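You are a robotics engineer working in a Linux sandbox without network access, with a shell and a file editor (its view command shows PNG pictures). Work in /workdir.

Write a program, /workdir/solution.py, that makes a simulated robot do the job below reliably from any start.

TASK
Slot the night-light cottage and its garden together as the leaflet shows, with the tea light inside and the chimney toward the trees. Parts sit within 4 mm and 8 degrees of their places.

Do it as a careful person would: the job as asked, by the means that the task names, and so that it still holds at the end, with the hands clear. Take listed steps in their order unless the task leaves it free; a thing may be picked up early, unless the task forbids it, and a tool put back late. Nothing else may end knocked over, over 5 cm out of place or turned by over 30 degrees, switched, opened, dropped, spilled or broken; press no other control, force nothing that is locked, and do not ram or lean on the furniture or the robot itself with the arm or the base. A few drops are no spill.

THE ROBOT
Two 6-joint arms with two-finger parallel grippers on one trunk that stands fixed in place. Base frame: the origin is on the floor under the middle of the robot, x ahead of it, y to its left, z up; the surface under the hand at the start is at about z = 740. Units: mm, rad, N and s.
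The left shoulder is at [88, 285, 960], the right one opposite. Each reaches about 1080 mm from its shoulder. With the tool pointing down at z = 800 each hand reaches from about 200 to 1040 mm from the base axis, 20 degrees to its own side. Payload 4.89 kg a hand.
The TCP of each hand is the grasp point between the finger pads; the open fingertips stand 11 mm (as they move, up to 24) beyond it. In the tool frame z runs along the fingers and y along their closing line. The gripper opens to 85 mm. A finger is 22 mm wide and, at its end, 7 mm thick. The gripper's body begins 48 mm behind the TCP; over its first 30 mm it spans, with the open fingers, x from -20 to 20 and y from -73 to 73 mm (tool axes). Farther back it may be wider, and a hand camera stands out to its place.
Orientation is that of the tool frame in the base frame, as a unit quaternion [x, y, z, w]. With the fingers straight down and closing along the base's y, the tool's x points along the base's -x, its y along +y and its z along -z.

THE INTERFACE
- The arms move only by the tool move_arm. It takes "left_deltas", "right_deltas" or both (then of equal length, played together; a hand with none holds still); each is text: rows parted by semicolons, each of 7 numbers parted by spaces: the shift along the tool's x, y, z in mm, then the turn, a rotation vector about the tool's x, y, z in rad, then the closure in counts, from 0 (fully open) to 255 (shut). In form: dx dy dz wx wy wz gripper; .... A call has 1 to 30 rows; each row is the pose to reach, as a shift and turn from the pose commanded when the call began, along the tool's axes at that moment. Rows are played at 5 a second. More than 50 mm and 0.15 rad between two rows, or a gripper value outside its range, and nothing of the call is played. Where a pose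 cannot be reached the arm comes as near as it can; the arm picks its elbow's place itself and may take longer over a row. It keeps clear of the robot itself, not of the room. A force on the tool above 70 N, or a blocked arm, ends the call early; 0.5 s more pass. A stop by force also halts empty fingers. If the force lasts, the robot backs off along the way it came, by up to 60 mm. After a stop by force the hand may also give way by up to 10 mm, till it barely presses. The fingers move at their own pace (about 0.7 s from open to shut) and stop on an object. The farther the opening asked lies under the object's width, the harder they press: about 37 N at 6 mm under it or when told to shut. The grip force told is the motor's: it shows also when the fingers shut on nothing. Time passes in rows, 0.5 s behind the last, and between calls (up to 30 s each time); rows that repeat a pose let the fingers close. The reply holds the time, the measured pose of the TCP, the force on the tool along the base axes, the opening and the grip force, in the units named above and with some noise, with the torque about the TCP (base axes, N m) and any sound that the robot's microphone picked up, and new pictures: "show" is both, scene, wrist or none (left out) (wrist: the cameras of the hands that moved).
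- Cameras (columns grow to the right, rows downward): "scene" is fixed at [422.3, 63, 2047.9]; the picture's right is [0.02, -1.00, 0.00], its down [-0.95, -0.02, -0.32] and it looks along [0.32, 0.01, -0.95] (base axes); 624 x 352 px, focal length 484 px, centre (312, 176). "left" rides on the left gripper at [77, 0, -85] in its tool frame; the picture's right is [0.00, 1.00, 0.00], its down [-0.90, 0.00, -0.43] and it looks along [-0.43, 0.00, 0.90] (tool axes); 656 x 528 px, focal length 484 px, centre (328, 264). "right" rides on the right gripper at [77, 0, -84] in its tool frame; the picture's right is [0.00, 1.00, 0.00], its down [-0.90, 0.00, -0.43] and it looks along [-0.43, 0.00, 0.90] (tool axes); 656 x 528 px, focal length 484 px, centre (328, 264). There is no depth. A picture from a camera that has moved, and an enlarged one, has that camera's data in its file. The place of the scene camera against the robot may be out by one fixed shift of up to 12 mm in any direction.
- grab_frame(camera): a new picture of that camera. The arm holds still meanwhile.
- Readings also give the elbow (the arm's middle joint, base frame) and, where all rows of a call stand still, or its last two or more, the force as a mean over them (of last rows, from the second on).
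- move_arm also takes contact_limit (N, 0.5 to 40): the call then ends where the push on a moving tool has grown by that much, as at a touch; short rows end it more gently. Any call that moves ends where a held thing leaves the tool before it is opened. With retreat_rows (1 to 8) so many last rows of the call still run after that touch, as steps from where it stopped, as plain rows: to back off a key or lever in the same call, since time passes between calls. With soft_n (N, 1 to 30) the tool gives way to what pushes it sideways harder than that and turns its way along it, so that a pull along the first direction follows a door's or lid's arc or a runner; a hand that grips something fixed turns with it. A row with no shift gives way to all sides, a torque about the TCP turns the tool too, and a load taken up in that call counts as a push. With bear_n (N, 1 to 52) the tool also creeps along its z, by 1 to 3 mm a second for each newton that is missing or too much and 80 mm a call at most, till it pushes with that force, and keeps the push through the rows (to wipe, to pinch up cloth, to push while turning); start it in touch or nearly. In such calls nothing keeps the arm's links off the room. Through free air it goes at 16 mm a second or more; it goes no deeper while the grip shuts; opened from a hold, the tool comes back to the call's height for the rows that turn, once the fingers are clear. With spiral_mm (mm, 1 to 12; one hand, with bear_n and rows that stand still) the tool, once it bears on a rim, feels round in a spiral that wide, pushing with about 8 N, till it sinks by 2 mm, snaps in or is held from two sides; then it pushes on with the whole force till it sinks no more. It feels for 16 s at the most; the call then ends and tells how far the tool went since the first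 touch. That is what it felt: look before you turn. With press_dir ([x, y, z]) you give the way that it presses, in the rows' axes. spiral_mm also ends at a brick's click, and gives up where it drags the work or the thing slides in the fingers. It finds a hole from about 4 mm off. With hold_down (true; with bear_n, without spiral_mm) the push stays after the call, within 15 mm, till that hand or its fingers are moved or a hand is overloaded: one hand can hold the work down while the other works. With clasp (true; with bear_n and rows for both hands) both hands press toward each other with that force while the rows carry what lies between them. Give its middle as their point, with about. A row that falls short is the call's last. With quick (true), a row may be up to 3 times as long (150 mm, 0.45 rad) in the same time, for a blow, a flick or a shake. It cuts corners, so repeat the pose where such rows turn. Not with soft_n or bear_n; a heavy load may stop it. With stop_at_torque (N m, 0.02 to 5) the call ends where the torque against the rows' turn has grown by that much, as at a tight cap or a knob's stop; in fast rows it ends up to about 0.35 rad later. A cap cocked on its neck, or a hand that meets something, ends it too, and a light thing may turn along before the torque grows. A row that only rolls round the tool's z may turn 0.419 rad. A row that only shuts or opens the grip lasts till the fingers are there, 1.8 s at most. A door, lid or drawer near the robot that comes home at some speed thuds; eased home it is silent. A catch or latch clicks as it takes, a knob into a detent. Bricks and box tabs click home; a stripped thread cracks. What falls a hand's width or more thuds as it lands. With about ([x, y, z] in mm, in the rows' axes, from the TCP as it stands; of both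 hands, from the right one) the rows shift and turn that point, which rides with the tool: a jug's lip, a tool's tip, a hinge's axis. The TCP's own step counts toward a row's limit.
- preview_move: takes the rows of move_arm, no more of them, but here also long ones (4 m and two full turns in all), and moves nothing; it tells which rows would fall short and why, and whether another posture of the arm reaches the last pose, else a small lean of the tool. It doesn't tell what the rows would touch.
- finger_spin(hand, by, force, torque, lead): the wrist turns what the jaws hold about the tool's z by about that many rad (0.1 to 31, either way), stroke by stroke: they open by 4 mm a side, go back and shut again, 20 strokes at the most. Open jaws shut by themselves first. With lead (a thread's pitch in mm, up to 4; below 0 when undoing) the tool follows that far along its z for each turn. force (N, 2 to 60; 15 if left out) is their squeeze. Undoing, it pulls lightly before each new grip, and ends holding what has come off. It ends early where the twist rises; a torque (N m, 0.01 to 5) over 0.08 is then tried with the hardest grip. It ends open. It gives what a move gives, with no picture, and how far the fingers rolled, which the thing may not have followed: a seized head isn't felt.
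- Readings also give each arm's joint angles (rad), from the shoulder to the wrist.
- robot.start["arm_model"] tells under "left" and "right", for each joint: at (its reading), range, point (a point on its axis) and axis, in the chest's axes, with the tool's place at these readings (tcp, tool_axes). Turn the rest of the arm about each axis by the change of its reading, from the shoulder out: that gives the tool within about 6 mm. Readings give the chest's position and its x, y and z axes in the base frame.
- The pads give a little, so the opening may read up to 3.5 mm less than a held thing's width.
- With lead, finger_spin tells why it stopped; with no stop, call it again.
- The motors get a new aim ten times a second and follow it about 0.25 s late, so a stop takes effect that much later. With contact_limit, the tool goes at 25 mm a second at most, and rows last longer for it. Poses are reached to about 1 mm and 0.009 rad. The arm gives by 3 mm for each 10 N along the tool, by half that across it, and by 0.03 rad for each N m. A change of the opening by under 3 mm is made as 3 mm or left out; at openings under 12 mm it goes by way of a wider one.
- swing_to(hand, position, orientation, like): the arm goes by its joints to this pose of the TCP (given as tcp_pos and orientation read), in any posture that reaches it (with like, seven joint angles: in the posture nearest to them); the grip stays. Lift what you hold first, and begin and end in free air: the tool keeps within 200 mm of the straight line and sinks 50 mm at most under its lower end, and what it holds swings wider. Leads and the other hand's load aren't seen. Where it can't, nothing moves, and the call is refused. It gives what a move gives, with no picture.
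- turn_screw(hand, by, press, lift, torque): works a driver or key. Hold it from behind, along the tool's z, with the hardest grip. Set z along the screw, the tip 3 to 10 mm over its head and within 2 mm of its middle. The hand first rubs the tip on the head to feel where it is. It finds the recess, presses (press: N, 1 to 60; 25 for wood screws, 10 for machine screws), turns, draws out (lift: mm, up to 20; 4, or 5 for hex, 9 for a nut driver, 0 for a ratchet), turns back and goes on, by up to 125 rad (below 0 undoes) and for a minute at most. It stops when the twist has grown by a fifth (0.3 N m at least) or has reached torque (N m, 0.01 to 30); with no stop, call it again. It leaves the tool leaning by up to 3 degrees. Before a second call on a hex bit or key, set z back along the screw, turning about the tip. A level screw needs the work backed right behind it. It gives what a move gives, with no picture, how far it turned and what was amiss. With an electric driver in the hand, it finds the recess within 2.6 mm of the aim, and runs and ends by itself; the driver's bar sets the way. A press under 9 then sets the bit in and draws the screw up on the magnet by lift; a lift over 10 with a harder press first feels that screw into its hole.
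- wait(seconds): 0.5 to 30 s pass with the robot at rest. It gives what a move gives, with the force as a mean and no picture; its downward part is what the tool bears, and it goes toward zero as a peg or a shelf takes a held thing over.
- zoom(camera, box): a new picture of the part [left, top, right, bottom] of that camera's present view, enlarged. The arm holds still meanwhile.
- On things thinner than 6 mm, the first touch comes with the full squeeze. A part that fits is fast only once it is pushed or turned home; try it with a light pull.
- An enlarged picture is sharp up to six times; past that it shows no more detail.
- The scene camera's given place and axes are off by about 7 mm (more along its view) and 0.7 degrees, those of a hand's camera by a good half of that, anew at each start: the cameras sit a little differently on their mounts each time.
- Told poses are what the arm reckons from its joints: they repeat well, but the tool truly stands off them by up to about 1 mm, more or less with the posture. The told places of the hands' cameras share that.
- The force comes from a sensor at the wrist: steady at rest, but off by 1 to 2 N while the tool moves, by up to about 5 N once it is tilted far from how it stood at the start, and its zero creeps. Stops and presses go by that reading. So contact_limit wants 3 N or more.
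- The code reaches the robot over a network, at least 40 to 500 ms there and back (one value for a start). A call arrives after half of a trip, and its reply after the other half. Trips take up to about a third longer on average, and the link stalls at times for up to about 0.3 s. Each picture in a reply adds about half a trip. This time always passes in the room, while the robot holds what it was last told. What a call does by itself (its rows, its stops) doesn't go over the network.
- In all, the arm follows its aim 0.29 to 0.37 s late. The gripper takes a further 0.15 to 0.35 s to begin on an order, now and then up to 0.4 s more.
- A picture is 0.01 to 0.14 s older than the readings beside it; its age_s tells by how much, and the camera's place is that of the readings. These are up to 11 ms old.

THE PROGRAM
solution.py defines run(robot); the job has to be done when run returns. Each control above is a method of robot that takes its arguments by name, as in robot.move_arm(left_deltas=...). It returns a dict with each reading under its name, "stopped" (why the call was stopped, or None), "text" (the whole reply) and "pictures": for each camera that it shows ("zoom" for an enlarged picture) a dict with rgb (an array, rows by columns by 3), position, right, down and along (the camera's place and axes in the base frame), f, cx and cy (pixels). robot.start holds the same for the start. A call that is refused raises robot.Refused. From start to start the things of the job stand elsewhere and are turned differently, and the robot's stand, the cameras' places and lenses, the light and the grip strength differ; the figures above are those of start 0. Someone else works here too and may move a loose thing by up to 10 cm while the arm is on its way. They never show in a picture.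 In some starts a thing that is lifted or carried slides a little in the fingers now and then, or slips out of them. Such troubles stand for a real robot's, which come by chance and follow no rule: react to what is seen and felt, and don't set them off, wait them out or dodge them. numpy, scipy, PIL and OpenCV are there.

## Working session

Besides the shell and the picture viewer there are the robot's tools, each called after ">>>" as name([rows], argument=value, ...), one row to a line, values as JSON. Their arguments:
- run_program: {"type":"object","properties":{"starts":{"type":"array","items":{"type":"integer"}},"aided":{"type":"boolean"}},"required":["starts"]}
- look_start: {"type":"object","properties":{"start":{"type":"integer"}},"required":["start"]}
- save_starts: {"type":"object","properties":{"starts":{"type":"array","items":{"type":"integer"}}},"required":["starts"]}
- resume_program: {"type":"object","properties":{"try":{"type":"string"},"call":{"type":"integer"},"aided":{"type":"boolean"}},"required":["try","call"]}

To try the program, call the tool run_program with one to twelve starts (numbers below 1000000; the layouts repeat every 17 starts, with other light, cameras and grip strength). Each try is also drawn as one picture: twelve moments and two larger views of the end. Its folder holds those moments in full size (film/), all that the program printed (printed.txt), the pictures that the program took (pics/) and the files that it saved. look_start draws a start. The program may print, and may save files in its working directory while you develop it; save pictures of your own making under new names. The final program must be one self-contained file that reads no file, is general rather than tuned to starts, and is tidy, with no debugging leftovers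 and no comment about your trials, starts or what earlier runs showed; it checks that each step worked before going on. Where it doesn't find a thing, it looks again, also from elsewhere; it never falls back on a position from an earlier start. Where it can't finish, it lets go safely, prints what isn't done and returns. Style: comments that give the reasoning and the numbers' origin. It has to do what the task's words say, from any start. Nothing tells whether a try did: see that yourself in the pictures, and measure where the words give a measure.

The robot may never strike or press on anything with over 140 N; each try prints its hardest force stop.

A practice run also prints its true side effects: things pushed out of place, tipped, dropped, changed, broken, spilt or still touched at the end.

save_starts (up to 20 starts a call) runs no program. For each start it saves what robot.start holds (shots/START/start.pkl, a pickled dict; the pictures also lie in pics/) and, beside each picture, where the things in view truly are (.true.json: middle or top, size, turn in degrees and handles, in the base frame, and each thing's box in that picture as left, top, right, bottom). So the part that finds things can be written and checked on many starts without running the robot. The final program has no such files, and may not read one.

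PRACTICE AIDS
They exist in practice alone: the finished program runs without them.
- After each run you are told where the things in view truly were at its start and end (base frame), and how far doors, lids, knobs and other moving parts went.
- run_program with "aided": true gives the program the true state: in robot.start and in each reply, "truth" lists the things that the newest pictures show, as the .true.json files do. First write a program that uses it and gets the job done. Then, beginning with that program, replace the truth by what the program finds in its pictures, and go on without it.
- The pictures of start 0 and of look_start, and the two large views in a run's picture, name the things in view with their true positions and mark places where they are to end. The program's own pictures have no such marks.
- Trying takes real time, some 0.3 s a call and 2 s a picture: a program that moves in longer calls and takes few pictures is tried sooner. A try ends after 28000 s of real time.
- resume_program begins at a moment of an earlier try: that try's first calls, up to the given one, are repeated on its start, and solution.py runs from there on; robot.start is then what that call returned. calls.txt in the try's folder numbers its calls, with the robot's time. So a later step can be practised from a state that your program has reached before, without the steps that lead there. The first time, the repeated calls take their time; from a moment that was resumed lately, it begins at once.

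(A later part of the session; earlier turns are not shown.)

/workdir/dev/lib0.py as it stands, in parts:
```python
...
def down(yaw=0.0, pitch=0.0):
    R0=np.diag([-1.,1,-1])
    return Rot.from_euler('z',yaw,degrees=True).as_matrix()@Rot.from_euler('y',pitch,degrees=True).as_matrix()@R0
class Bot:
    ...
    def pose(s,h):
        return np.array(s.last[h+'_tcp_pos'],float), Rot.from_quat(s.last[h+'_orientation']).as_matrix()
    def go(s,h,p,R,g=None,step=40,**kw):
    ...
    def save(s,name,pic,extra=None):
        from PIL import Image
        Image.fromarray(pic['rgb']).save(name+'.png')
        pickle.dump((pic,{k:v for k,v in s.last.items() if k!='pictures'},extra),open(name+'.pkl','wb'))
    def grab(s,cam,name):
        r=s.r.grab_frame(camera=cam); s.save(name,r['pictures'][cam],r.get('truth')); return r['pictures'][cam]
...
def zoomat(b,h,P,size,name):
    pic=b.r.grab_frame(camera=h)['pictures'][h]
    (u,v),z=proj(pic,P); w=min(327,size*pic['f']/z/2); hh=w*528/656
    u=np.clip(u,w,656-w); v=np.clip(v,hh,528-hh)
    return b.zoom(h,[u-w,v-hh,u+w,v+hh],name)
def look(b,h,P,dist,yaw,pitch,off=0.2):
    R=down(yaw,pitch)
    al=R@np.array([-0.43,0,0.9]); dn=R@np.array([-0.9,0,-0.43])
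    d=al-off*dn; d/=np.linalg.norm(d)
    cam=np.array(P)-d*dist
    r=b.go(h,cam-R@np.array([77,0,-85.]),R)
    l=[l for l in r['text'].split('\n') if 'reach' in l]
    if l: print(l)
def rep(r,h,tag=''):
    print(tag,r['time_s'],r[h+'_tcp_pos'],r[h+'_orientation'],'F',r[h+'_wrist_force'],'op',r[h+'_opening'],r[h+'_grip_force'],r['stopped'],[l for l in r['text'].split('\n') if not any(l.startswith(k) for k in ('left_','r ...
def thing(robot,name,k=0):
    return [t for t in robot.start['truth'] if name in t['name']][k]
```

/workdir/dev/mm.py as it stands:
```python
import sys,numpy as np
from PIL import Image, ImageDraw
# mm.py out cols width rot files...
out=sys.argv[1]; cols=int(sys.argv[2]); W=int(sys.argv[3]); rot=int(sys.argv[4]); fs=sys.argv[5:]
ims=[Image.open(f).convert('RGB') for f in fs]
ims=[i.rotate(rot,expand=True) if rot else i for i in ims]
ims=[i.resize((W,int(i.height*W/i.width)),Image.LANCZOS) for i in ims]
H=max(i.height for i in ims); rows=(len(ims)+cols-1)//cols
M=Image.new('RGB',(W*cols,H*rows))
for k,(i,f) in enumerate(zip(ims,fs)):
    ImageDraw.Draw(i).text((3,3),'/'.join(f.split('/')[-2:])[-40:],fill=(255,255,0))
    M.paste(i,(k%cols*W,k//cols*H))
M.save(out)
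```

>>> run_program(starts=[5], aided=true)

```text
start 5: the program ran to its end; ended at 146 s after 88 calls; force stops 0; side effects: none; picture: runs/005_start5/film.png
truly, at the start (base frame, mm): cottage garden base middle [730.0, -45.0, 748.0], turned -92.0 degrees; battery tea light middle [946.0, 1.0, 757.0], turned 115.0 degrees; cottage door wall middle [823.0, 217.0, 778.0], turned -98.0 degrees; cottage window wall middle [862.0, 212.0, 778.0], turned -98.0 degrees; pink cottage gable middle [902.0, 206.0, 786.0], turned -98.0 degrees; pink cottage gable middle [942.0, 201.0, 786.0], turned -98.0 degrees; red cottage roof middle [700.0, 155.0, 771.0], turned -9.0 degrees; grey chimney middle [944.0, -51.0, 762.0], turned -150.0 degrees; green tree stem middle [938.0, -270.0, 781.0], turned -91.0 degrees; green tree crown middle [936.0, -354.0, 789.0], turned -91.0 degrees; teal tree stem middle [896.0, -354.0, 772.0], turned -91.0 degrees; teal tree crown middle [898.0, -270.0, 779.0], turned -91.0 degrees; white picket fence middle [818.0, -265.0, 762.0], turned -91.0 degrees; white picket fence middle [816.0, -355.0, 762.0], turned -91.0 degrees; white picket fence middle [857.0, -311.0, 762.0], turned -91.0 degrees; red toadstool middle [885.0, -23.0, 757.0], turned -136.0 degrees
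truly, at the end (base frame, mm): cottage garden base middle [730.0, -45.0, 748.0], turned -92.0 degrees; battery tea light middle [946.0, 1.0, 757.0], turned 115.0 degrees; cottage door wall middle [823.0, 217.0, 778.0], turned -98.0 degrees; cottage window wall middle [862.0, 212.0, 778.0], turned -98.0 degrees; pink cottage gable middle [902.0, 206.0, 786.0], turned -98.0 degrees; pink cottage gable middle [942.0, 201.0, 786.0], turned -98.0 degrees; red cottage roof middle [700.0, 155.0, 771.0], turned -9.0 degrees; grey chimney middle [944.0, -51.0, 762.0], turned -150.0 degrees; green tree stem middle [938.0, -270.0, 781.0], turned -91.0 degrees; green tree crown middle [936.0, -354.0, 789.0], turned -91.0 degrees; teal tree stem middle [896.0, -354.0, 772.0], turned -91.0 degrees; teal tree crown middle [898.0, -270.0, 779.0], turned -91.0 degrees; white picket fence middle [818.0, -265.0, 762.0], turned -91.0 degrees; white picket fence middle [857.0, -311.0, 762.0], turned -91.0 degrees; red toadstool middle [885.0, -23.0, 757.0], turned -136.0 degrees; red toadstool middle [1072.0, -252.0, 757.0], turned 94.0 degrees
 0.4, 0.0] op 85.1 0.1 None []
 43.6 [760.7, 9.1, 954.0] [-0.497, 0.858, -0.065, -0.113] F [-0.3, 0.3, -0.6] op 85.1 0.1 None []
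    45.5 [760.6, 9.0, 953.7] [-0.498, 0.857, -0.064, -0.114] F [-0.6, 0.6, -0.7] op 85.1 0.0 None []
 52.1 [772.2, -45.5, 998.8] [0.001, 0.996, 0.0, -0.085] F [0.3, -0.6, -0.5] op 85.1 0.2 None []
    54.0 [772.2, -45.6, 998.8] [0.001, 0.996, 0.001, -0.085] F [0.4, -0.3, -0.5] op 85.1 0.1 None []
 60.6 [730.8, -46.7, 992.3] [0.498, 0.867, 0.0, -0.002] F [-0.2, -0.4, 0.0] op 85.1 0.0 None []
    62.4 [730.9, -46.7, 992.2] [0.498, 0.867, 0.0, -0.002] F [-0.2, -0.4, -0.2] op 85.1 0.0 None []
 65.9 [729.8, -47.0, 992.5] [0.867, 0.498, 0.0, 0.001] F [-0.3, -0.3, -0.1] op 85.1 0.0 None []
    67.8 [729.7, -47.0, 992.7] [0.867, 0.498, 0.0, 0.001] F [-0.4, 0.0, 0.0] op 85.1 0.0 None []
 71.3 [760.5, -99.3, 953.9] [0.496, 0.859, 0.065, -0.113] F [0.2, -0.1, -0.8] op 85.1 0.1 None []
    73.2 [760.5, -99.3, 953.9] [0.496, 0.859, 0.065, -0.113] F [0.1, -0.2, -0.4] op 85.1 0.2 None []
 76.9 [651.5, -44.5, 979.1] [-0.001, 0.985, 0.0, 0.172] F [-1.2, -0.8, 0.8] op 85.1 0.0 None []
    78.8 [651.4, -44.5, 979.1] [-0.001, 0.985, 0.0, 0.172] F [-1.1, -0.9, 0.6] op 85.1 0.0 None []
 82.5 [731.1, -43.7, 992.0] [-0.499, 0.866, 0.0, -0.001] F [-0.5, -0.2, 0.1] op 85.1 0.1 None []
    84.5 [731.1, -43.6, 992.0] [-0.498, 0.867, 0.0, -0.001] F [-0.3, -0.2, -0.3] op 85.1 0.2 None []
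 88.1 [728.2, -43.2, 992.4] [0.866, -0.499, 0.001, 0.0] F [-0.1, -0.3, 0.0] op 85.1 0.0 None []
    90.0 [728.2, -43.1, 992.2] [0.866, -0.499, 0.001, 0.0] F [-0.1, -0.3, -0.2] op 85.1 0.0 None []
 93.6 [761.3, 9.6, 954.1] [-0.497, 0.858, -0.064, -0.112] F [0.0, -0.3, -0.4] op 85.1 0.0 None []
    95.5 [761.3, 9.4, 954.4] [-0.498, 0.858, -0.065, -0.111] F [-0.1, -0.2, -0.1] op 85.1 0.1 None []
0 110.7 [699.9, 100.1, 950.2] [-0.706, 0.708, 0.0, 0.0] F [-0.1, 0.8, 0.1] op 85.1 0.1 None []
100 116.7 [699.9, 100.1, 950.2] [0.709, -0.705, 0.0, 0.0] F [-0.2, 0.8, -0.2] op 52.4 0.1 None []
150 120.0 [699.9, 100.1, 950.2] [-0.706, 0.708, -0.001, 0.0] F [-0.1, 0.7, -0.3] op 35.3 0.1 None []
190 125.1 [699.9, 100.1, 950.2] [-0.706, 0.708, -0.001, 0.0] F [-0.2, 0.8, -0.2] op 21.3 0.0 None []
220 131.2 [700.1, 99.9, 949.2] [0.709, -0.705, 0.001, 0.001] F [-0.3, 0.9, -0.2] op 11.2 0.0 None []
240 135.1 [699.9, 100.1, 950.0] [-0.706, 0.708, -0.001, 0.0] F [-0.1, 0.8, -0.2] op 4.8 0.1 None []
255 141.0 [699.9, 100.1, 950.0] [0.709, -0.705, -0.004, 0.0] F [0.0, 0.6, -0.2] op 0.0 24.0 None []
```

```bash
cd /workdir; R=runs/005_start5; python3 dev/mm.py dev/a.png 4 400 180 $R/grip0.png $R/grip150.png $R/grip190.png $R/grip240.png $R/gripside.png $R/own0.png $R/own190.png $R/own240.png $R/cal_left0.png $R/cal_left2.png $R/cal_right4.png $R/calz_right1.png; grep -c . $R/printed.txt; grep reach $R/printed.txt | cut -c1-250
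```

```text
41
['left hand out of reach, approached as far as the arm can: row 8 (row 8: joint 3 at its end (1 is at the shoulder); short by 15.0 mm and 0.017 rad)']
 2.6 [765.3, -32.4, 1000.7] [0.0, 0.997, -0.001, -0.082] F [-1.0, 1.0, -0.3] op 85.1 0.0 None ['left hand out of reach, approached as far as the arm can: row 8 (row 8: joint 3 at its end (1 is at the shoulder); short by 15.0 mm and 0.017 rad)']
['left hand out of reach, approached as far as the arm can: row 6 (row 6: joint 3 at its end (1 is at the shoulder); short by 9.0 mm and 0.122 rad)']
 21.1 [748.1, -79.9, 967.0] [0.651, 0.754, 0.042, -0.073] F [0.0, 0.2, 0.7] op 85.1 0.0 None ['left hand out of reach, approached as far as the arm can: row 6 (row 6: joint 3 at its end (1 is at the shoulder); short by 9.0 mm and 0.122 rad)']
```

View /workdir/dev/a.png

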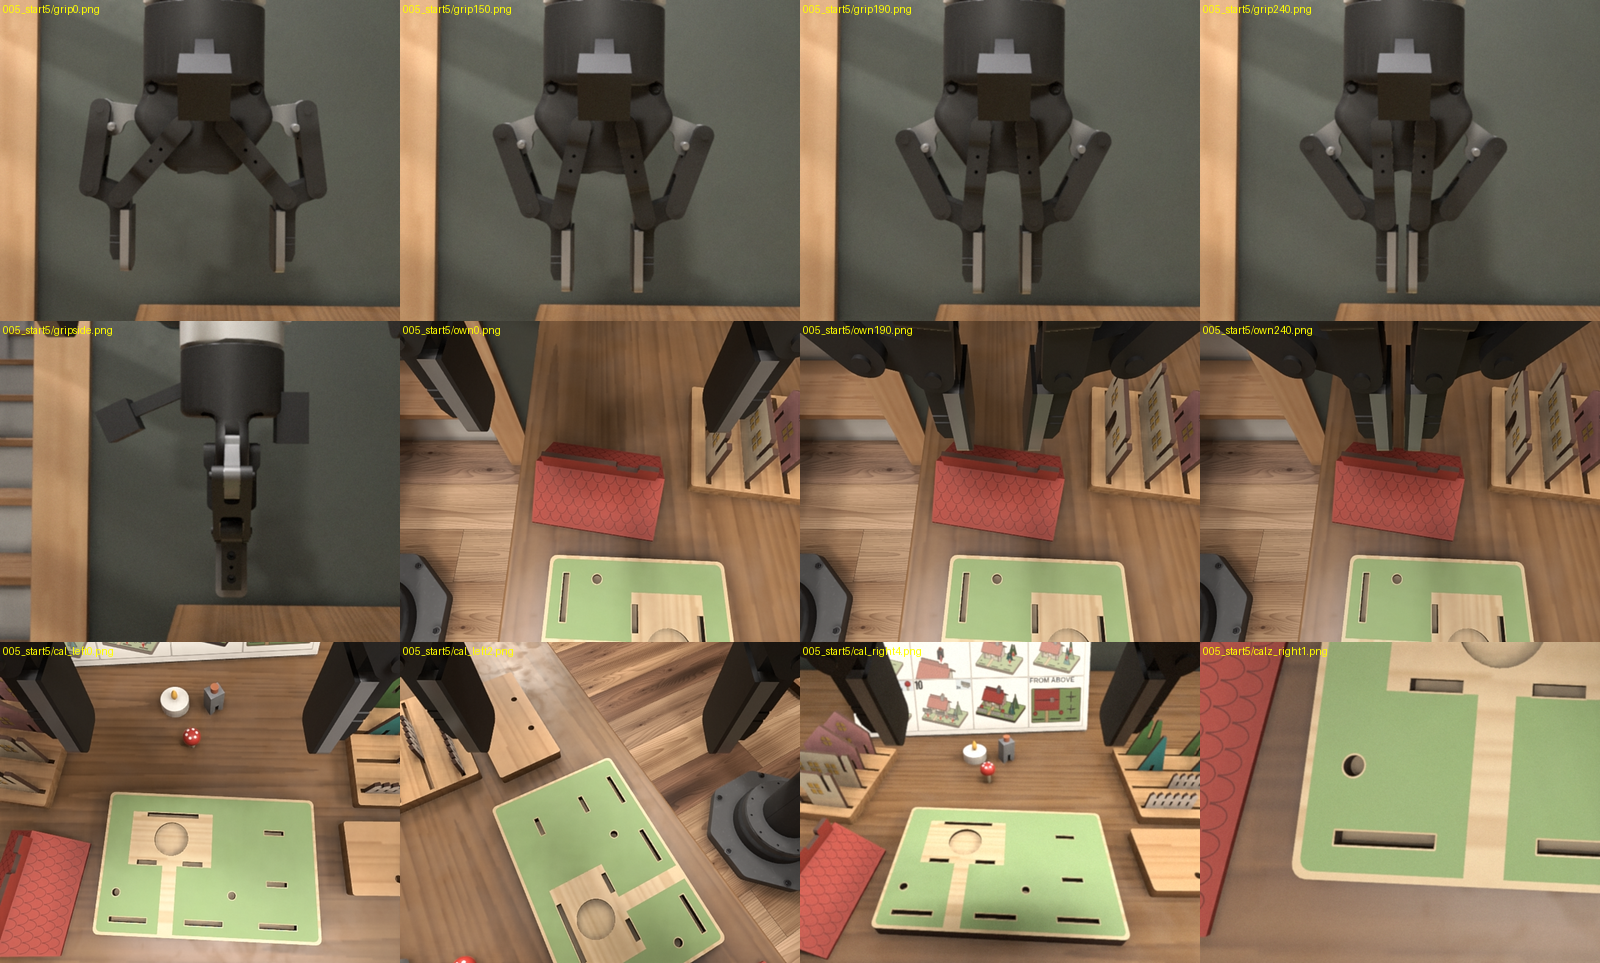

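```bash
cd /workdir; cat dev/lib0.py > solution.py; cat >> solution.py <<'E'
def cnt(w): return int(np.clip(np.interp(w,[0,4.8,11.2,21.3,35.3,52.4,85.1],[255,240,220,190,150,100,0]),0,255))
def hold(b,h,g,n=6,**kw):
    b.g[h]=g
    b.last=b.r.move_arm(**{h+'_deltas':';'.join(['0 0 0 0 0 0 %d'%g]*n)},**kw); return b.last
def run(robot):
    b=Bot(robot)
    def show(h,t,name,depth,w0,size,yawoff=0,extra=False):
        o='right' if h=='left' else 'left'; s=1 if h=='left' else -1
        x,y,_=t['centre']; top=t['foot_top_z'][1]
        yaw=(t['yaw']+yawoff)%180
        if h=='left' and name!='roof': yaw-=180
        if name=='roof': yaw-=180
        R=down(yaw); z=top-depth+23
        b.go(h,[x,y,900],R,cnt(w0)); b.go(h,[x,y,z],R,step=20,contact_limit=15)
        rep(hold(b,h,255),h,name)
        p0,_=b.pose(h)
        rep(b.go(h,[x,y,900],R,step=20),h,'  up')
        P=np.array([700,80*s,950.]); b.go(h,P,down(0))
        c=P+[0,0,-(z-t['centre'][2])]
        look(b,o,c,230,90*s,-62,0.12); zoomat(b,o,c,size,name)
        b.grab(h,name+'_own')
        if extra:
            b.go(h,P,down(90*s)); zoomat(b,o,c,size,name+'2')
            b.go(h,P,down(0,-60)); zoomat(b,o,c+[15,0,10],size*1.3,name+'3')
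            b.go(h,P+[0,0,20],Rot.from_euler('x',-50*s,degrees=True).as_matrix()@down(0)); zoomat(b,o,P+[0,-15*s,0],size*1.3,name+'4')
        b.go(h,[x,y,900],R); b.go(h,p0+[0,0,20],R,step=20)
        rep(b.go(h,p0,R,step=10,contact_limit=12),h,'  back')
        hold(b,h,cnt(w0)); b.go(h,[x,y,920],R)
    show('left',thing(robot,'door'),'door',16,22,140)
    show('left',thing(robot,'window'),'window',16,22,140)
    show('left',thing(robot,'gable'),'gable',22,22,140)
    show('left',thing(robot,'roof'),'roof',11,22,160,extra=True)
    b.go('right',[600,-300,1000],down(0))
    b.go('left',[600,300,1000],down(0))
    show('right',thing(robot,'green tree stem'),'gstem',18,22,120)
    show('right',thing(robot,'green tree crown'),'gcrown',25,22,140)
    show('right',thing(robot,'teal tree stem'),'tstem',18,22,100)
    show('right',thing(robot,'teal tree crown'),'tcrown',25,22,120)
    show('right',thing(robot,'fence'),'fence',12,22,80)
    t=thing(robot,'toad'); t['yaw']=20
    show('right',t,'toad',13,40,70)
    b.go('left',[600,300,1000],down(0))
    # looseness
    for h,n in (('left','door'),('right','fence')):
        t=thing(robot,n); x,y,_=t['centre']; R=down(t['yaw']%180-(180 if h=='left' else 0)); z=760+23+(30 if h=='left' else 5)
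        b.go(h,[x,y,900],R,cnt(22)); b.go(h,[x,y,z],R,step=20,contact_limit=15); hold(b,h,255)
        for k in (5,10,20):
            rep(b.go(h,[x-k,y,z],R,step=3,contact_limit=12),h,'drag')
        b.grab('scene','drag'+h)
        hold(b,h,cnt(22)); b.go(h,b.pose(h)[0]+[0,0,150],R)
    h='right'; R=down(0)
    b.go(h,[760,-130,950],R,255); b.go(h,[835,-45,850],R); rep(b.go(h,[835,-45,770],R,step=20,contact_limit=15),h,'behind')
    for k in (20,30,40,60,85): rep(b.go(h,[835-k,-45,770],R,step=3,contact_limit=15),h,'push')
    b.go(h,b.pose(h)[0]+[5,0,150],R)
E
```

```text
(no output)
```

>>> run_program(starts=[5], aided=true)

```text
start 5: the program ran to its end; ended at 405 s after 179 calls; force stops 0; side effects: none; picture: runs/006_start5/film.png
truly, at the start (base frame, mm): cottage garden base middle [730.0, -45.0, 748.0], turned -92.0 degrees; battery tea light middle [946.0, 1.0, 757.0], turned 115.0 degrees; cottage door wall middle [823.0, 217.0, 778.0], turned -98.0 degrees; cottage window wall middle [862.0, 212.0, 778.0], turned -98.0 degrees; pink cottage gable middle [902.0, 206.0, 786.0], turned -98.0 degrees; pink cottage gable middle [942.0, 201.0, 786.0], turned -98.0 degrees; red cottage roof middle [700.0, 155.0, 771.0], turned -9.0 degrees; grey chimney middle [944.0, -51.0, 762.0], turned -150.0 degrees; green tree stem middle [938.0, -270.0, 781.0], turned -91.0 degrees; green tree crown middle [936.0, -354.0, 789.0], turned -91.0 degrees; teal tree stem middle [896.0, -354.0, 772.0], turned -91.0 degrees; teal tree crown middle [898.0, -270.0, 779.0], turned -91.0 degrees; white picket fence middle [818.0, -265.0, 762.0], turned -91.0 degrees; white picket fence middle [816.0, -355.0, 762.0], turned -91.0 degrees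; white picket fence middle [857.0, -311.0, 762.0], turned -91.0 degrees; red toadstool middle [885.0, -23.0, 757.0], turned -136.0 degrees
truly, at the end (base frame, mm): cottage garden base middle [659.0, -45.0, 748.0], turned -90.0 degrees; battery tea light middle [946.0, 1.0, 757.0], turned 115.0 degrees; cottage door wall middle [803.0, 217.0, 778.0], turned -98.0 degrees; cottage window wall middle [843.0, 212.0, 778.0], turned -98.0 degrees; pink cottage gable middle [879.0, 208.0, 786.0], turned -98.0 degrees; pink cottage gable middle [923.0, 202.0, 786.0], turned -98.0 degrees; red cottage roof middle [699.0, 156.0, 771.0], turned -9.0 degrees; grey chimney middle [944.0, -51.0, 762.0], turned -150.0 degrees; green tree stem middle [679.0, -69.0, 758.0], turned -172.0 degrees; green tree crown middle [919.0, -353.0, 789.0], turned -90.0 degrees; teal tree stem middle [879.0, -353.0, 772.0], turned -89.0 degrees; teal tree crown middle [878.0, -270.0, 779.0], turned -90.0 degrees; white picket fence middle [798.0, -266.0, 762.0], turned -91.0 degrees; white picket fence middle [798.0, -357.0, 762.0], turned -90.0 degrees; white picket fence middle [838.0, -312.0, 762.0], turned -90.0 degrees; red toadstool middle [886.0, -24.0, 757.0], turned -136.0 degrees
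s on the row's line, as far along as the tool got ["stopped in row 4 (right hand): the force on the tool changed by as much as was asked; the commanded pose now lies on the row's line, as far along as the tool got"]
tcrown 249.4 [898.0, -270.2, 812.0] [-0.703, 0.711, 0.0, 0.0] F [0.0, -0.3, 0.6] op 4.8 27.1 None []
  up 251.5 [897.6, -270.1, 900.3] [-0.7, 0.714, -0.001, 0.001] F [-0.1, 0.7, -0.5] op 4.8 27.5 None []
  back 266.1 [897.6, -269.8, 811.9] [-0.703, 0.711, 0.0, 0.0] F [-0.4, -0.3, 1.9] op 4.8 27.4 None []
fence 280.6 [817.4, -265.9, 790.9] [-0.703, 0.711, 0.001, -0.001] F [-0.1, 0.2, 0.7] op 4.8 27.0 None []
  up 282.9 [817.6, -264.9, 900.0] [-0.7, 0.715, 0.0, 0.001] F [0.0, -0.3, -0.6] op 4.8 26.9 None []
  back 298.0 [817.4, -265.7, 791.2] [-0.702, 0.712, -0.001, -0.003] F [0.5, -0.5, 0.7] op 4.8 26.8 None []
toad 314.2 [885.5, -23.5, 784.5] [-0.176, 0.984, 0.001, -0.004] F [-0.2, 0.2, 0.6] op 22.1 29.6 None []
  up 316.3 [882.6, -23.7, 880.5] [-0.172, 0.985, 0.0, 0.005] F [0.0, 0.1, -0.6] op 22.1 30.2 None ['right hand out of reach, approached as far as the arm can: row 6 (row 6: joint 3 at its end (1 is at the shoulder); short by 20.0 mm and 0.0 rad)']
  back 328.7 [886.0, -23.4, 784.5] [-0.174, 0.985, -0.004, -0.001] F [0.1, -0.1, 0.1] op 22.1 30.0 None []
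drag 349.8 [818.6, 216.5, 813.2] [0.756, 0.654, 0.002, 0.0] F [1.6, 1.1, 2.0] op 4.8 27.8 None []
drag 351.3 [813.3, 216.7, 813.4] [0.754, 0.657, 0.0, 0.002] F [2.7, -0.9, 2.3] op 4.8 27.5 None []
drag 353.3 [802.3, 217.4, 813.2] [0.754, 0.657, 0.0, 0.001] F [2.2, -0.5, 2.8] op 4.8 27.5 None []
drag 371.7 [813.6, -264.7, 788.0] [-0.703, 0.711, 0.002, -0.002] F [0.9, 0.1, -0.5] op 4.8 27.8 None []
drag 373.4 [807.5, -265.0, 787.9] [-0.701, 0.713, 0.001, -0.001] F [0.2, -0.4, -0.1] op 4.8 27.3 None []
drag 375.4 [798.0, -265.7, 788.9] [-0.701, 0.713, -0.001, 0.003] F [1.2, -0.3, 0.3] op 4.8 27.3 None []
behind 390.9 [835.5, -44.9, 770.2] [-0.003, 1.0, 0.001, 0.0] F [-0.4, -0.5, 0.2] op 0.0 24.3 None []
push 393.5 [815.5, -45.0, 770.4] [0.002, 1.0, 0.001, 0.0] F [1.0, -0.8, -0.5] op 0.0 23.7 None []
push 395.4 [804.5, -45.0, 769.3] [-0.003, 1.0, 0.001, 0.001] F [0.7, -0.2, -0.6] op 0.0 24.2 None []
push 397.4 [795.7, -45.1, 770.6] [0.002, 1.0, -0.001, -0.002] F [1.4, 0.2, -0.1] op 0.0 24.0 None []
push 399.9 [774.1, -45.0, 769.3] [-0.003, 1.0, 0.002, 0.003] F [0.4, 0.4, 0.1] op 0.0 24.1 None []
push 402.9 [750.2, -44.9, 770.6] [0.002, 1.0, -0.001, 0.0] F [1.3, -0.2, 0.2] op 0.0 20.7 None []
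```

```bash
cd /workdir; R=runs/006_start5; head -22 $R/printed.txt | cut -c1-330; python3 dev/mm.py dev/a.png 4 400 180 $R/door.png $R/window.png $R/gable.png $R/roof.png $R/roof2.png $R/roof3.png $R/roof4.png $R/gstem.png $R/gcrown.png $R/tstem.png $R/tcrown.png $R/fence.png $R/toad.png $R/door_own.png $R/gable_own.png $R/fence_own.png
```

```text
door 10.8 [822.9, 217.3, 818.3] [0.756, 0.655, -0.001, 0.001] F [0.2, 0.5, 0.3] op 4.8 28.2 None []
  up 13.0 [823.4, 216.7, 899.8] [0.753, 0.658, 0.0, -0.003] F [0.3, 0.6, 0.1] op 4.8 27.5 None []
  back 30.7 [823.1, 217.4, 818.5] [0.755, 0.656, -0.001, -0.001] F [-0.2, 0.1, 0.0] op 4.8 27.8 None []
window 44.0 [862.2, 211.1, 818.6] [0.755, 0.656, 0.003, 0.001] F [0.0, 0.3, 0.6] op 4.8 27.6 None []
  up 46.2 [862.6, 212.8, 900.0] [0.755, 0.656, -0.002, 0.0] F [0.2, 0.7, -0.3] op 4.8 27.7 None []
  back 61.2 [861.9, 211.0, 818.8] [0.755, 0.656, -0.002, 0.0] F [1.0, 0.2, -0.3] op 4.8 27.0 None []
gable 74.2 [902.3, 205.7, 828.5] [0.755, 0.656, -0.002, 0.0] F [-0.1, 0.2, 0.6] op 4.8 27.4 None []
  up 76.2 [901.4, 205.9, 899.4] [0.755, 0.656, -0.002, 0.0] F [0.2, 0.2, -0.5] op 5.3 26.6 None []
  back 91.3 [901.6, 205.5, 828.7] [0.754, 0.657, 0.001, -0.001] F [-0.1, 0.3, 0.1] op 4.8 27.3 None []
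roof 106.7 [700.1, 155.8, 813.4] [0.079, 0.997, 0.0, -0.002] F [-0.3, 0.7, 0.1] op 4.8 26.8 None []
  up 108.9 [700.0, 154.7, 899.2] [0.079, 0.997, 0.0, -0.002] F [-0.1, 0.6, -1.0] op 4.8 27.5 None []
  back 135.4 [700.2, 156.0, 815.0] [0.08, 0.997, -0.002, 0.002] F [-0.3, 0.2, 3.5] op 4.8 27.0 None []
gstem 156.4 [938.1, -270.1, 822.6] [-0.701, 0.713, 0.001, -0.004] F [-0.5, 0.2, 0.1] op 4.8 27.7 None []
  up 158.3 [937.2, -269.1, 900.3] [-0.701, 0.713, -0.004, 0.0] F [-0.5, -0.4, -0.3] op 4.8 27.6 None []
  back 175.5 [937.9, -270.5, 822.3] [-0.698, 0.716, -0.001, 0.003] F [-0.7, 0.1, 0.5] op 0.0 24.2 None []
gcrown 188.6 [935.9, -354.4, 832.5] [-0.701, 0.713, 0.002, 0.001] F [-0.3, -0.1, 0.3] op 5.3 27.3 None []
  up 190.6 [936.2, -354.0, 899.4] [-0.701, 0.713, -0.002, -0.002] F [-0.3, -0.3, -0.2] op 5.3 28.4 None []
  back 205.0 [936.0, -354.1, 832.6] [-0.702, 0.712, 0.003, -0.001] F [-0.3, 0.2, 0.7] op 4.8 27.8 None []
tstem 219.1 [897.6, -354.2, 813.3] [-0.702, 0.712, -0.007, 0.007] F [-0.7, -0.5, 0.9] op 4.8 27.7 None []
  up 221.3 [896.1, -354.2, 899.8] [-0.702, 0.712, 0.001, 0.001] F [-0.6, -0.2, -0.1] op 4.8 27.7 None []
  back 235.7 [897.7, -354.2, 823.4] [-0.7, 0.714, 0.0, 0.0] F [0.2, 0.2, 0.8] op 4.8 27.6 stopped in row 4 (right hand): the force on the tool changed by as much as was asked; the commanded pose now lies on the row's line, as far along as the tool got ["stopped in row 4 (right hand): the force on the tool changed by as much as w
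tcrown 249.4 [898.0, -270.2, 812.0] [-0.703, 0.711, 0.0, 0.0] F [0.0, -0.3, 0.6] op 4.8 27.1 None []
```

View /workdir/dev/a.png

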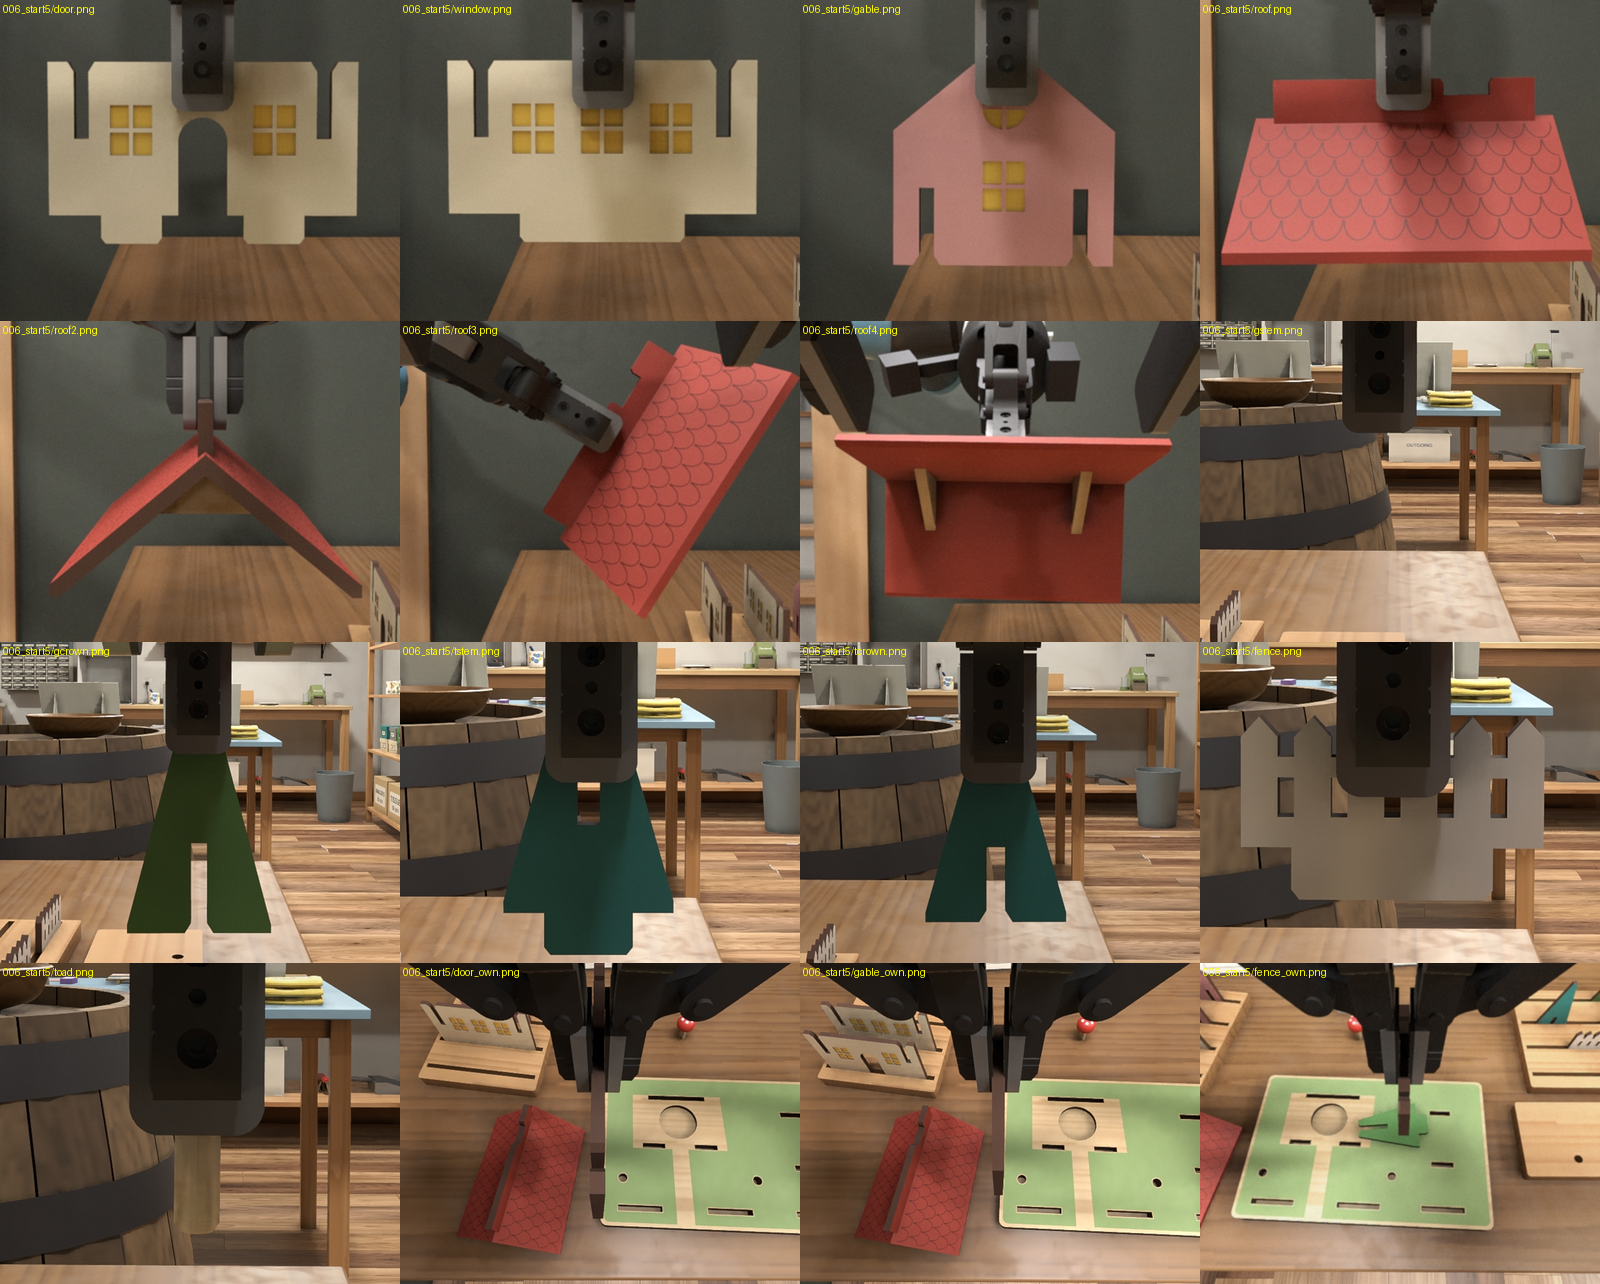

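```bash
cd /workdir
cat > dev/rect.py <<'E'
import pickle,numpy as np,cv2
from PIL import Image
def load(f): return pickle.load(open(f,'rb'))
def rect(pic,O,U,V,ur,vr,s,grid=10):
    u=np.arange(ur[0],ur[1],1/s); v=np.arange(vr[1],vr[0],-1/s)
    P=np.array(O)+u[None,:,None]*np.array(U)+v[:,None,None]*np.array(V)-pic['position']
    z=P@pic['along']; x=pic['cx']+pic['f']*(P@pic['right'])/z-.5; y=pic['cy']+pic['f']*(P@pic['down'])/z-.5
    im=cv2.remap(pic['rgb'],x.astype('f4'),y.astype('f4'),cv2.INTER_CUBIC)
    if grid:
        o=im.copy()
        for a in range(int(np.ceil(ur[0]/grid))*grid,int(ur[1]),grid):
            X=int(round((a-ur[0])*s)); cv2.line(o,(X,0),(X,9999),(0,0,255),1); cv2.putText(im,str(a),(X+1,10),0,.33,(255,255,255),1)
        for a in range(int(np.ceil(vr[0]/grid))*grid,int(vr[1]),grid):
            Y=int(round((vr[1]-a)*s)); cv2.line(o,(0,Y),(9999,Y),(0,0,255),1); cv2.putText(im,str(a),(1,Y-1),0,.33,(255,255,255),1)
        im=cv2.addWeighted(im,.75,o,.25,0)
    return im
E
cd dev; python3 - <<'E'
from rect import *
z=load('../runs/005_start5/calz_right1.pkl')[0]; print({k:v for k,v in z.items() if k!='rgb'})
p=load('../runs/005_start5/cal_right0.pkl')[0]; print({k:v for k,v in p.items() if k!='rgb'})
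# homography from the four straight rim edges via minAreaRect of the green hull on the rectified plane
y=np.radians(-92); U=np.array([np.cos(y),np.sin(y),0]); V=np.array([-U[1],U[0],0])
ims=[rect(load(f'../runs/005_start5/calz_right{j}.pkl')[0],[730,-45,756],U,V,(-135,135),(-92,92),5,0).astype(float) for j in range(4)]
full=rect(p,[730,-45,756],U,V,(-135,135),(-92,92),5,0)
for im in ims:
    m=cv2.erode((im.sum(2)>0).astype('u1'),np.ones((9,9)))>0; full[m]=im[m]
Image.fromarray(full).save('a.png')
E
```

```text
{'position': array([ 711.1,  -45.8, 1092.7]), 'right': array([0.0019, 1.    , 0.0018]), 'down': array([ 0.9626, -0.0023,  0.2711]), 'along': array([ 0.2711,  0.0012, -0.9626]), 'f': 1323.2, 'cx': 0.0, 'cy': 721.6, 'age_s': 0.035}
{'position': array([ 711.1,  -45.8, 1092.7]), 'right': array([0.0019, 1.    , 0.0018]), 'down': array([ 0.9626, -0.0023,  0.2711]), 'along': array([ 0.2711,  0.0012, -0.9626]), 'f': 484.1, 'cx': 328.0, 'cy': 264.0, 'age_s': 0.038}
```

View /workdir/dev/a.png

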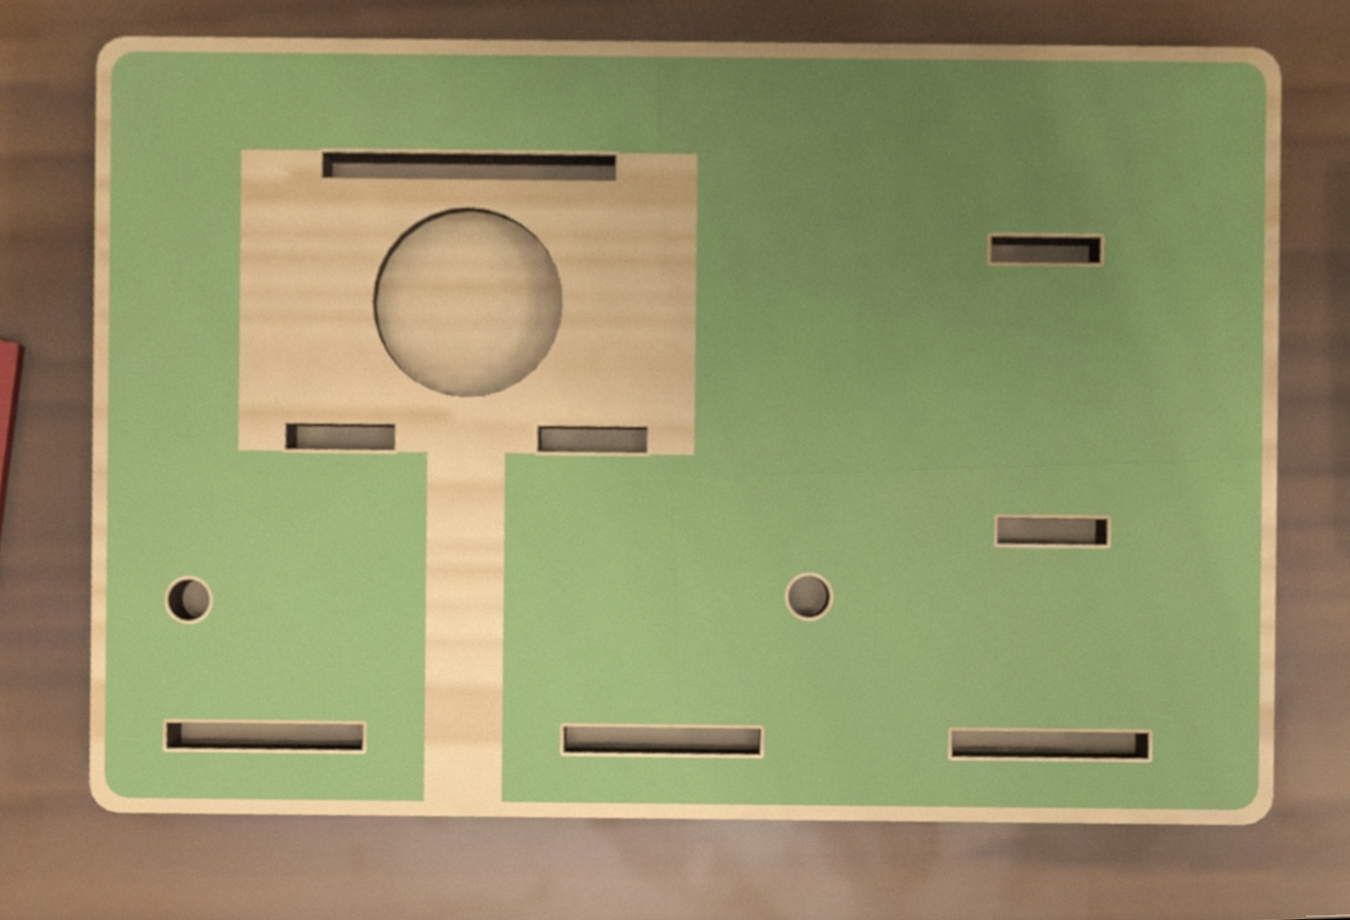

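```bash
cd /workdir/dev; python3 - <<'E'
from rect import *
from scipy.ndimage import map_coordinates, gaussian_filter1d
np.set_printoptions(precision=2,suppress=True,linewidth=200)
im=np.array(Image.open('a.png')).astype(float)
def edge(im,p,n,t,r=6,L=10):
    s=np.arange(-r,r+.01,.1); q=np.linspace(-L,L,21)
    P=np.array(p)+s[:,None,None]*np.array(n)+q[None,:,None]*np.array(t)
    pr=np.stack([map_coordinates(im[...,c],[P[...,1],P[...,0]],order=1).mean(1) for c in range(3)],1)
    g=np.linalg.norm(gaussian_filter1d(pr,8,axis=0,order=1),axis=1)
    return s[np.argmax(g)]
def line(a,b):
    a=np.array(a,float);b=np.array(b,float);t=(b-a)/np.linalg.norm(b-a);n=np.array([-t[1],t[0]])
    P=np.array([a+(b-a)*k+n*edge(im,a+(b-a)*k,n,t,4) for k in np.linspace(.05,.95,20)])
    c=P.mean(0);n=np.linalg.svd(P-c)[2][1]; return np.r_[n,-n@c]
Ls=[line((130,36),(1250,47)),line((1281,75),(1273,800)),line((115,811),(1250,824)),line((96,65),(90,790))]
C=[np.cross(Ls[i-1],Ls[i]) for i in range(4)]; C=np.array([c[:2]/c[2] for c in C],'f4')
D=np.array([[-122,80],[122,80],[122,-80],[-122,-80]],'f4'); S=10
H=cv2.getPerspectiveTransform(C,((D*[1,-1]+[130,90])*S).astype('f4'))
w=cv2.warpPerspective(im,H,(2600,1800),flags=cv2.INTER_CUBIC)
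def eu(u,v,r=5,L=12): return round(u+edge(w,((u+130)*S,(90-v)*S),(1,0),(0,1),r,L)/S,2)
def ev(u,v,r=5,L=30): return round(v-edge(w,((u+130)*S,(90-v)*S),(0,1),(1,0),r,L)/S,2)
H2=lambda x,y:(cv2.perspectiveTransform(np.array([[[x,y]]],'f4'),H)[0,0]/S-[130,90])*[1,-1]
for n,(x0,y0,x1,y1) in dict(win=(323,153,616,180),d1=(286,424,395,449),d2=(538,426,647,453),g=(990,236,1101,263),t=(997,518,1108,544),f1=(166,723,363,749),f2=(564,727,761,754),f3=(951,731,1149,758),floor=(241,150,695,455),path=(427,470,503,790),lawn=(111,53,1258,808)).items():
    a=H2(x0,y0);b=H2(x1,y1);m=(a+b)/2
    print(n,eu(a[0],m[1]),eu(b[0],m[1]),'|',ev(m[0]+(38 if n=='floor' else 0),b[1]),ev(m[0]+(38 if n=='floor' else 0),a[1]))
for n,(x,y,r) in dict(rec=(468,302,19.5),h1=(189,599,4.2),h2=(809,596,4.2)).items():
    c=H2(x,y);P=[]
    for a in np.linspace(0,6.28,24,endpoint=False):
        d=np.array([np.cos(a),np.sin(a)]);p=c+r*d
        P.append(p+d*edge(w,((p[0]+130)*S,(90-p[1])*S),d*[1,-1],(d[1],d[0]),5,3)/S)
    P=np.array(P);s=np.linalg.lstsq(np.c_[2*P,np.ones(24)],(P**2).sum(1),rcond=None)[0];print(n,s[:2],np.sqrt(s[2]+s[:2]@s[:2]))
# parts: rectify on the holder's mid plane
ims=[]
for n,h in [('door','left'),('gable','left'),('roof','left'),('gcrown','right'),('tstem','right'),('tcrown','right'),('fence','right'),('toad','right')]:
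    pic,rd,_=load(f'../runs/006_start5/{n}.pkl'); O=np.array(rd[h+'_tcp_pos'])+[0,-2.5 if h=='left' else 2.5,0]
    r=rect(pic,O,[1,0,0],[0,0,1],(-70,70),(-105,10),8,0); Image.fromarray(r).save(f'p_{n}.png')
E
python3 mm.py a.png 2 784 0 p_door.png p_gable.png p_roof.png p_gcrown.png
```

```text
win -75.12 -14.72 | 51.22 56.51
d1 -82.11 -59.62 | -4.65 0.63
d2 -30.17 -7.68 | -4.67 0.63
g 62.77 85.17 | 35.3 40.48
t 64.62 87.22 | -22.62 -17.24
f1 -106.12 -65.68 | -66.5 -61.25
f2 -24.21 16.27 | -66.52 -61.23
f3 55.69 96.16 | -66.52 -61.22
floor -91.91 2.06 | -5.28 56.95
path -52.96 -36.88 | -74.42 -8.46
lawn -118.93 118.9 | -76.87 76.76
rec [-44.87  25.9 ] 19.491838356505088
h1 [-101.82  -35.96] 4.200850402132655
h2 [ 25.98 -33.92] 4.233693552385144
```

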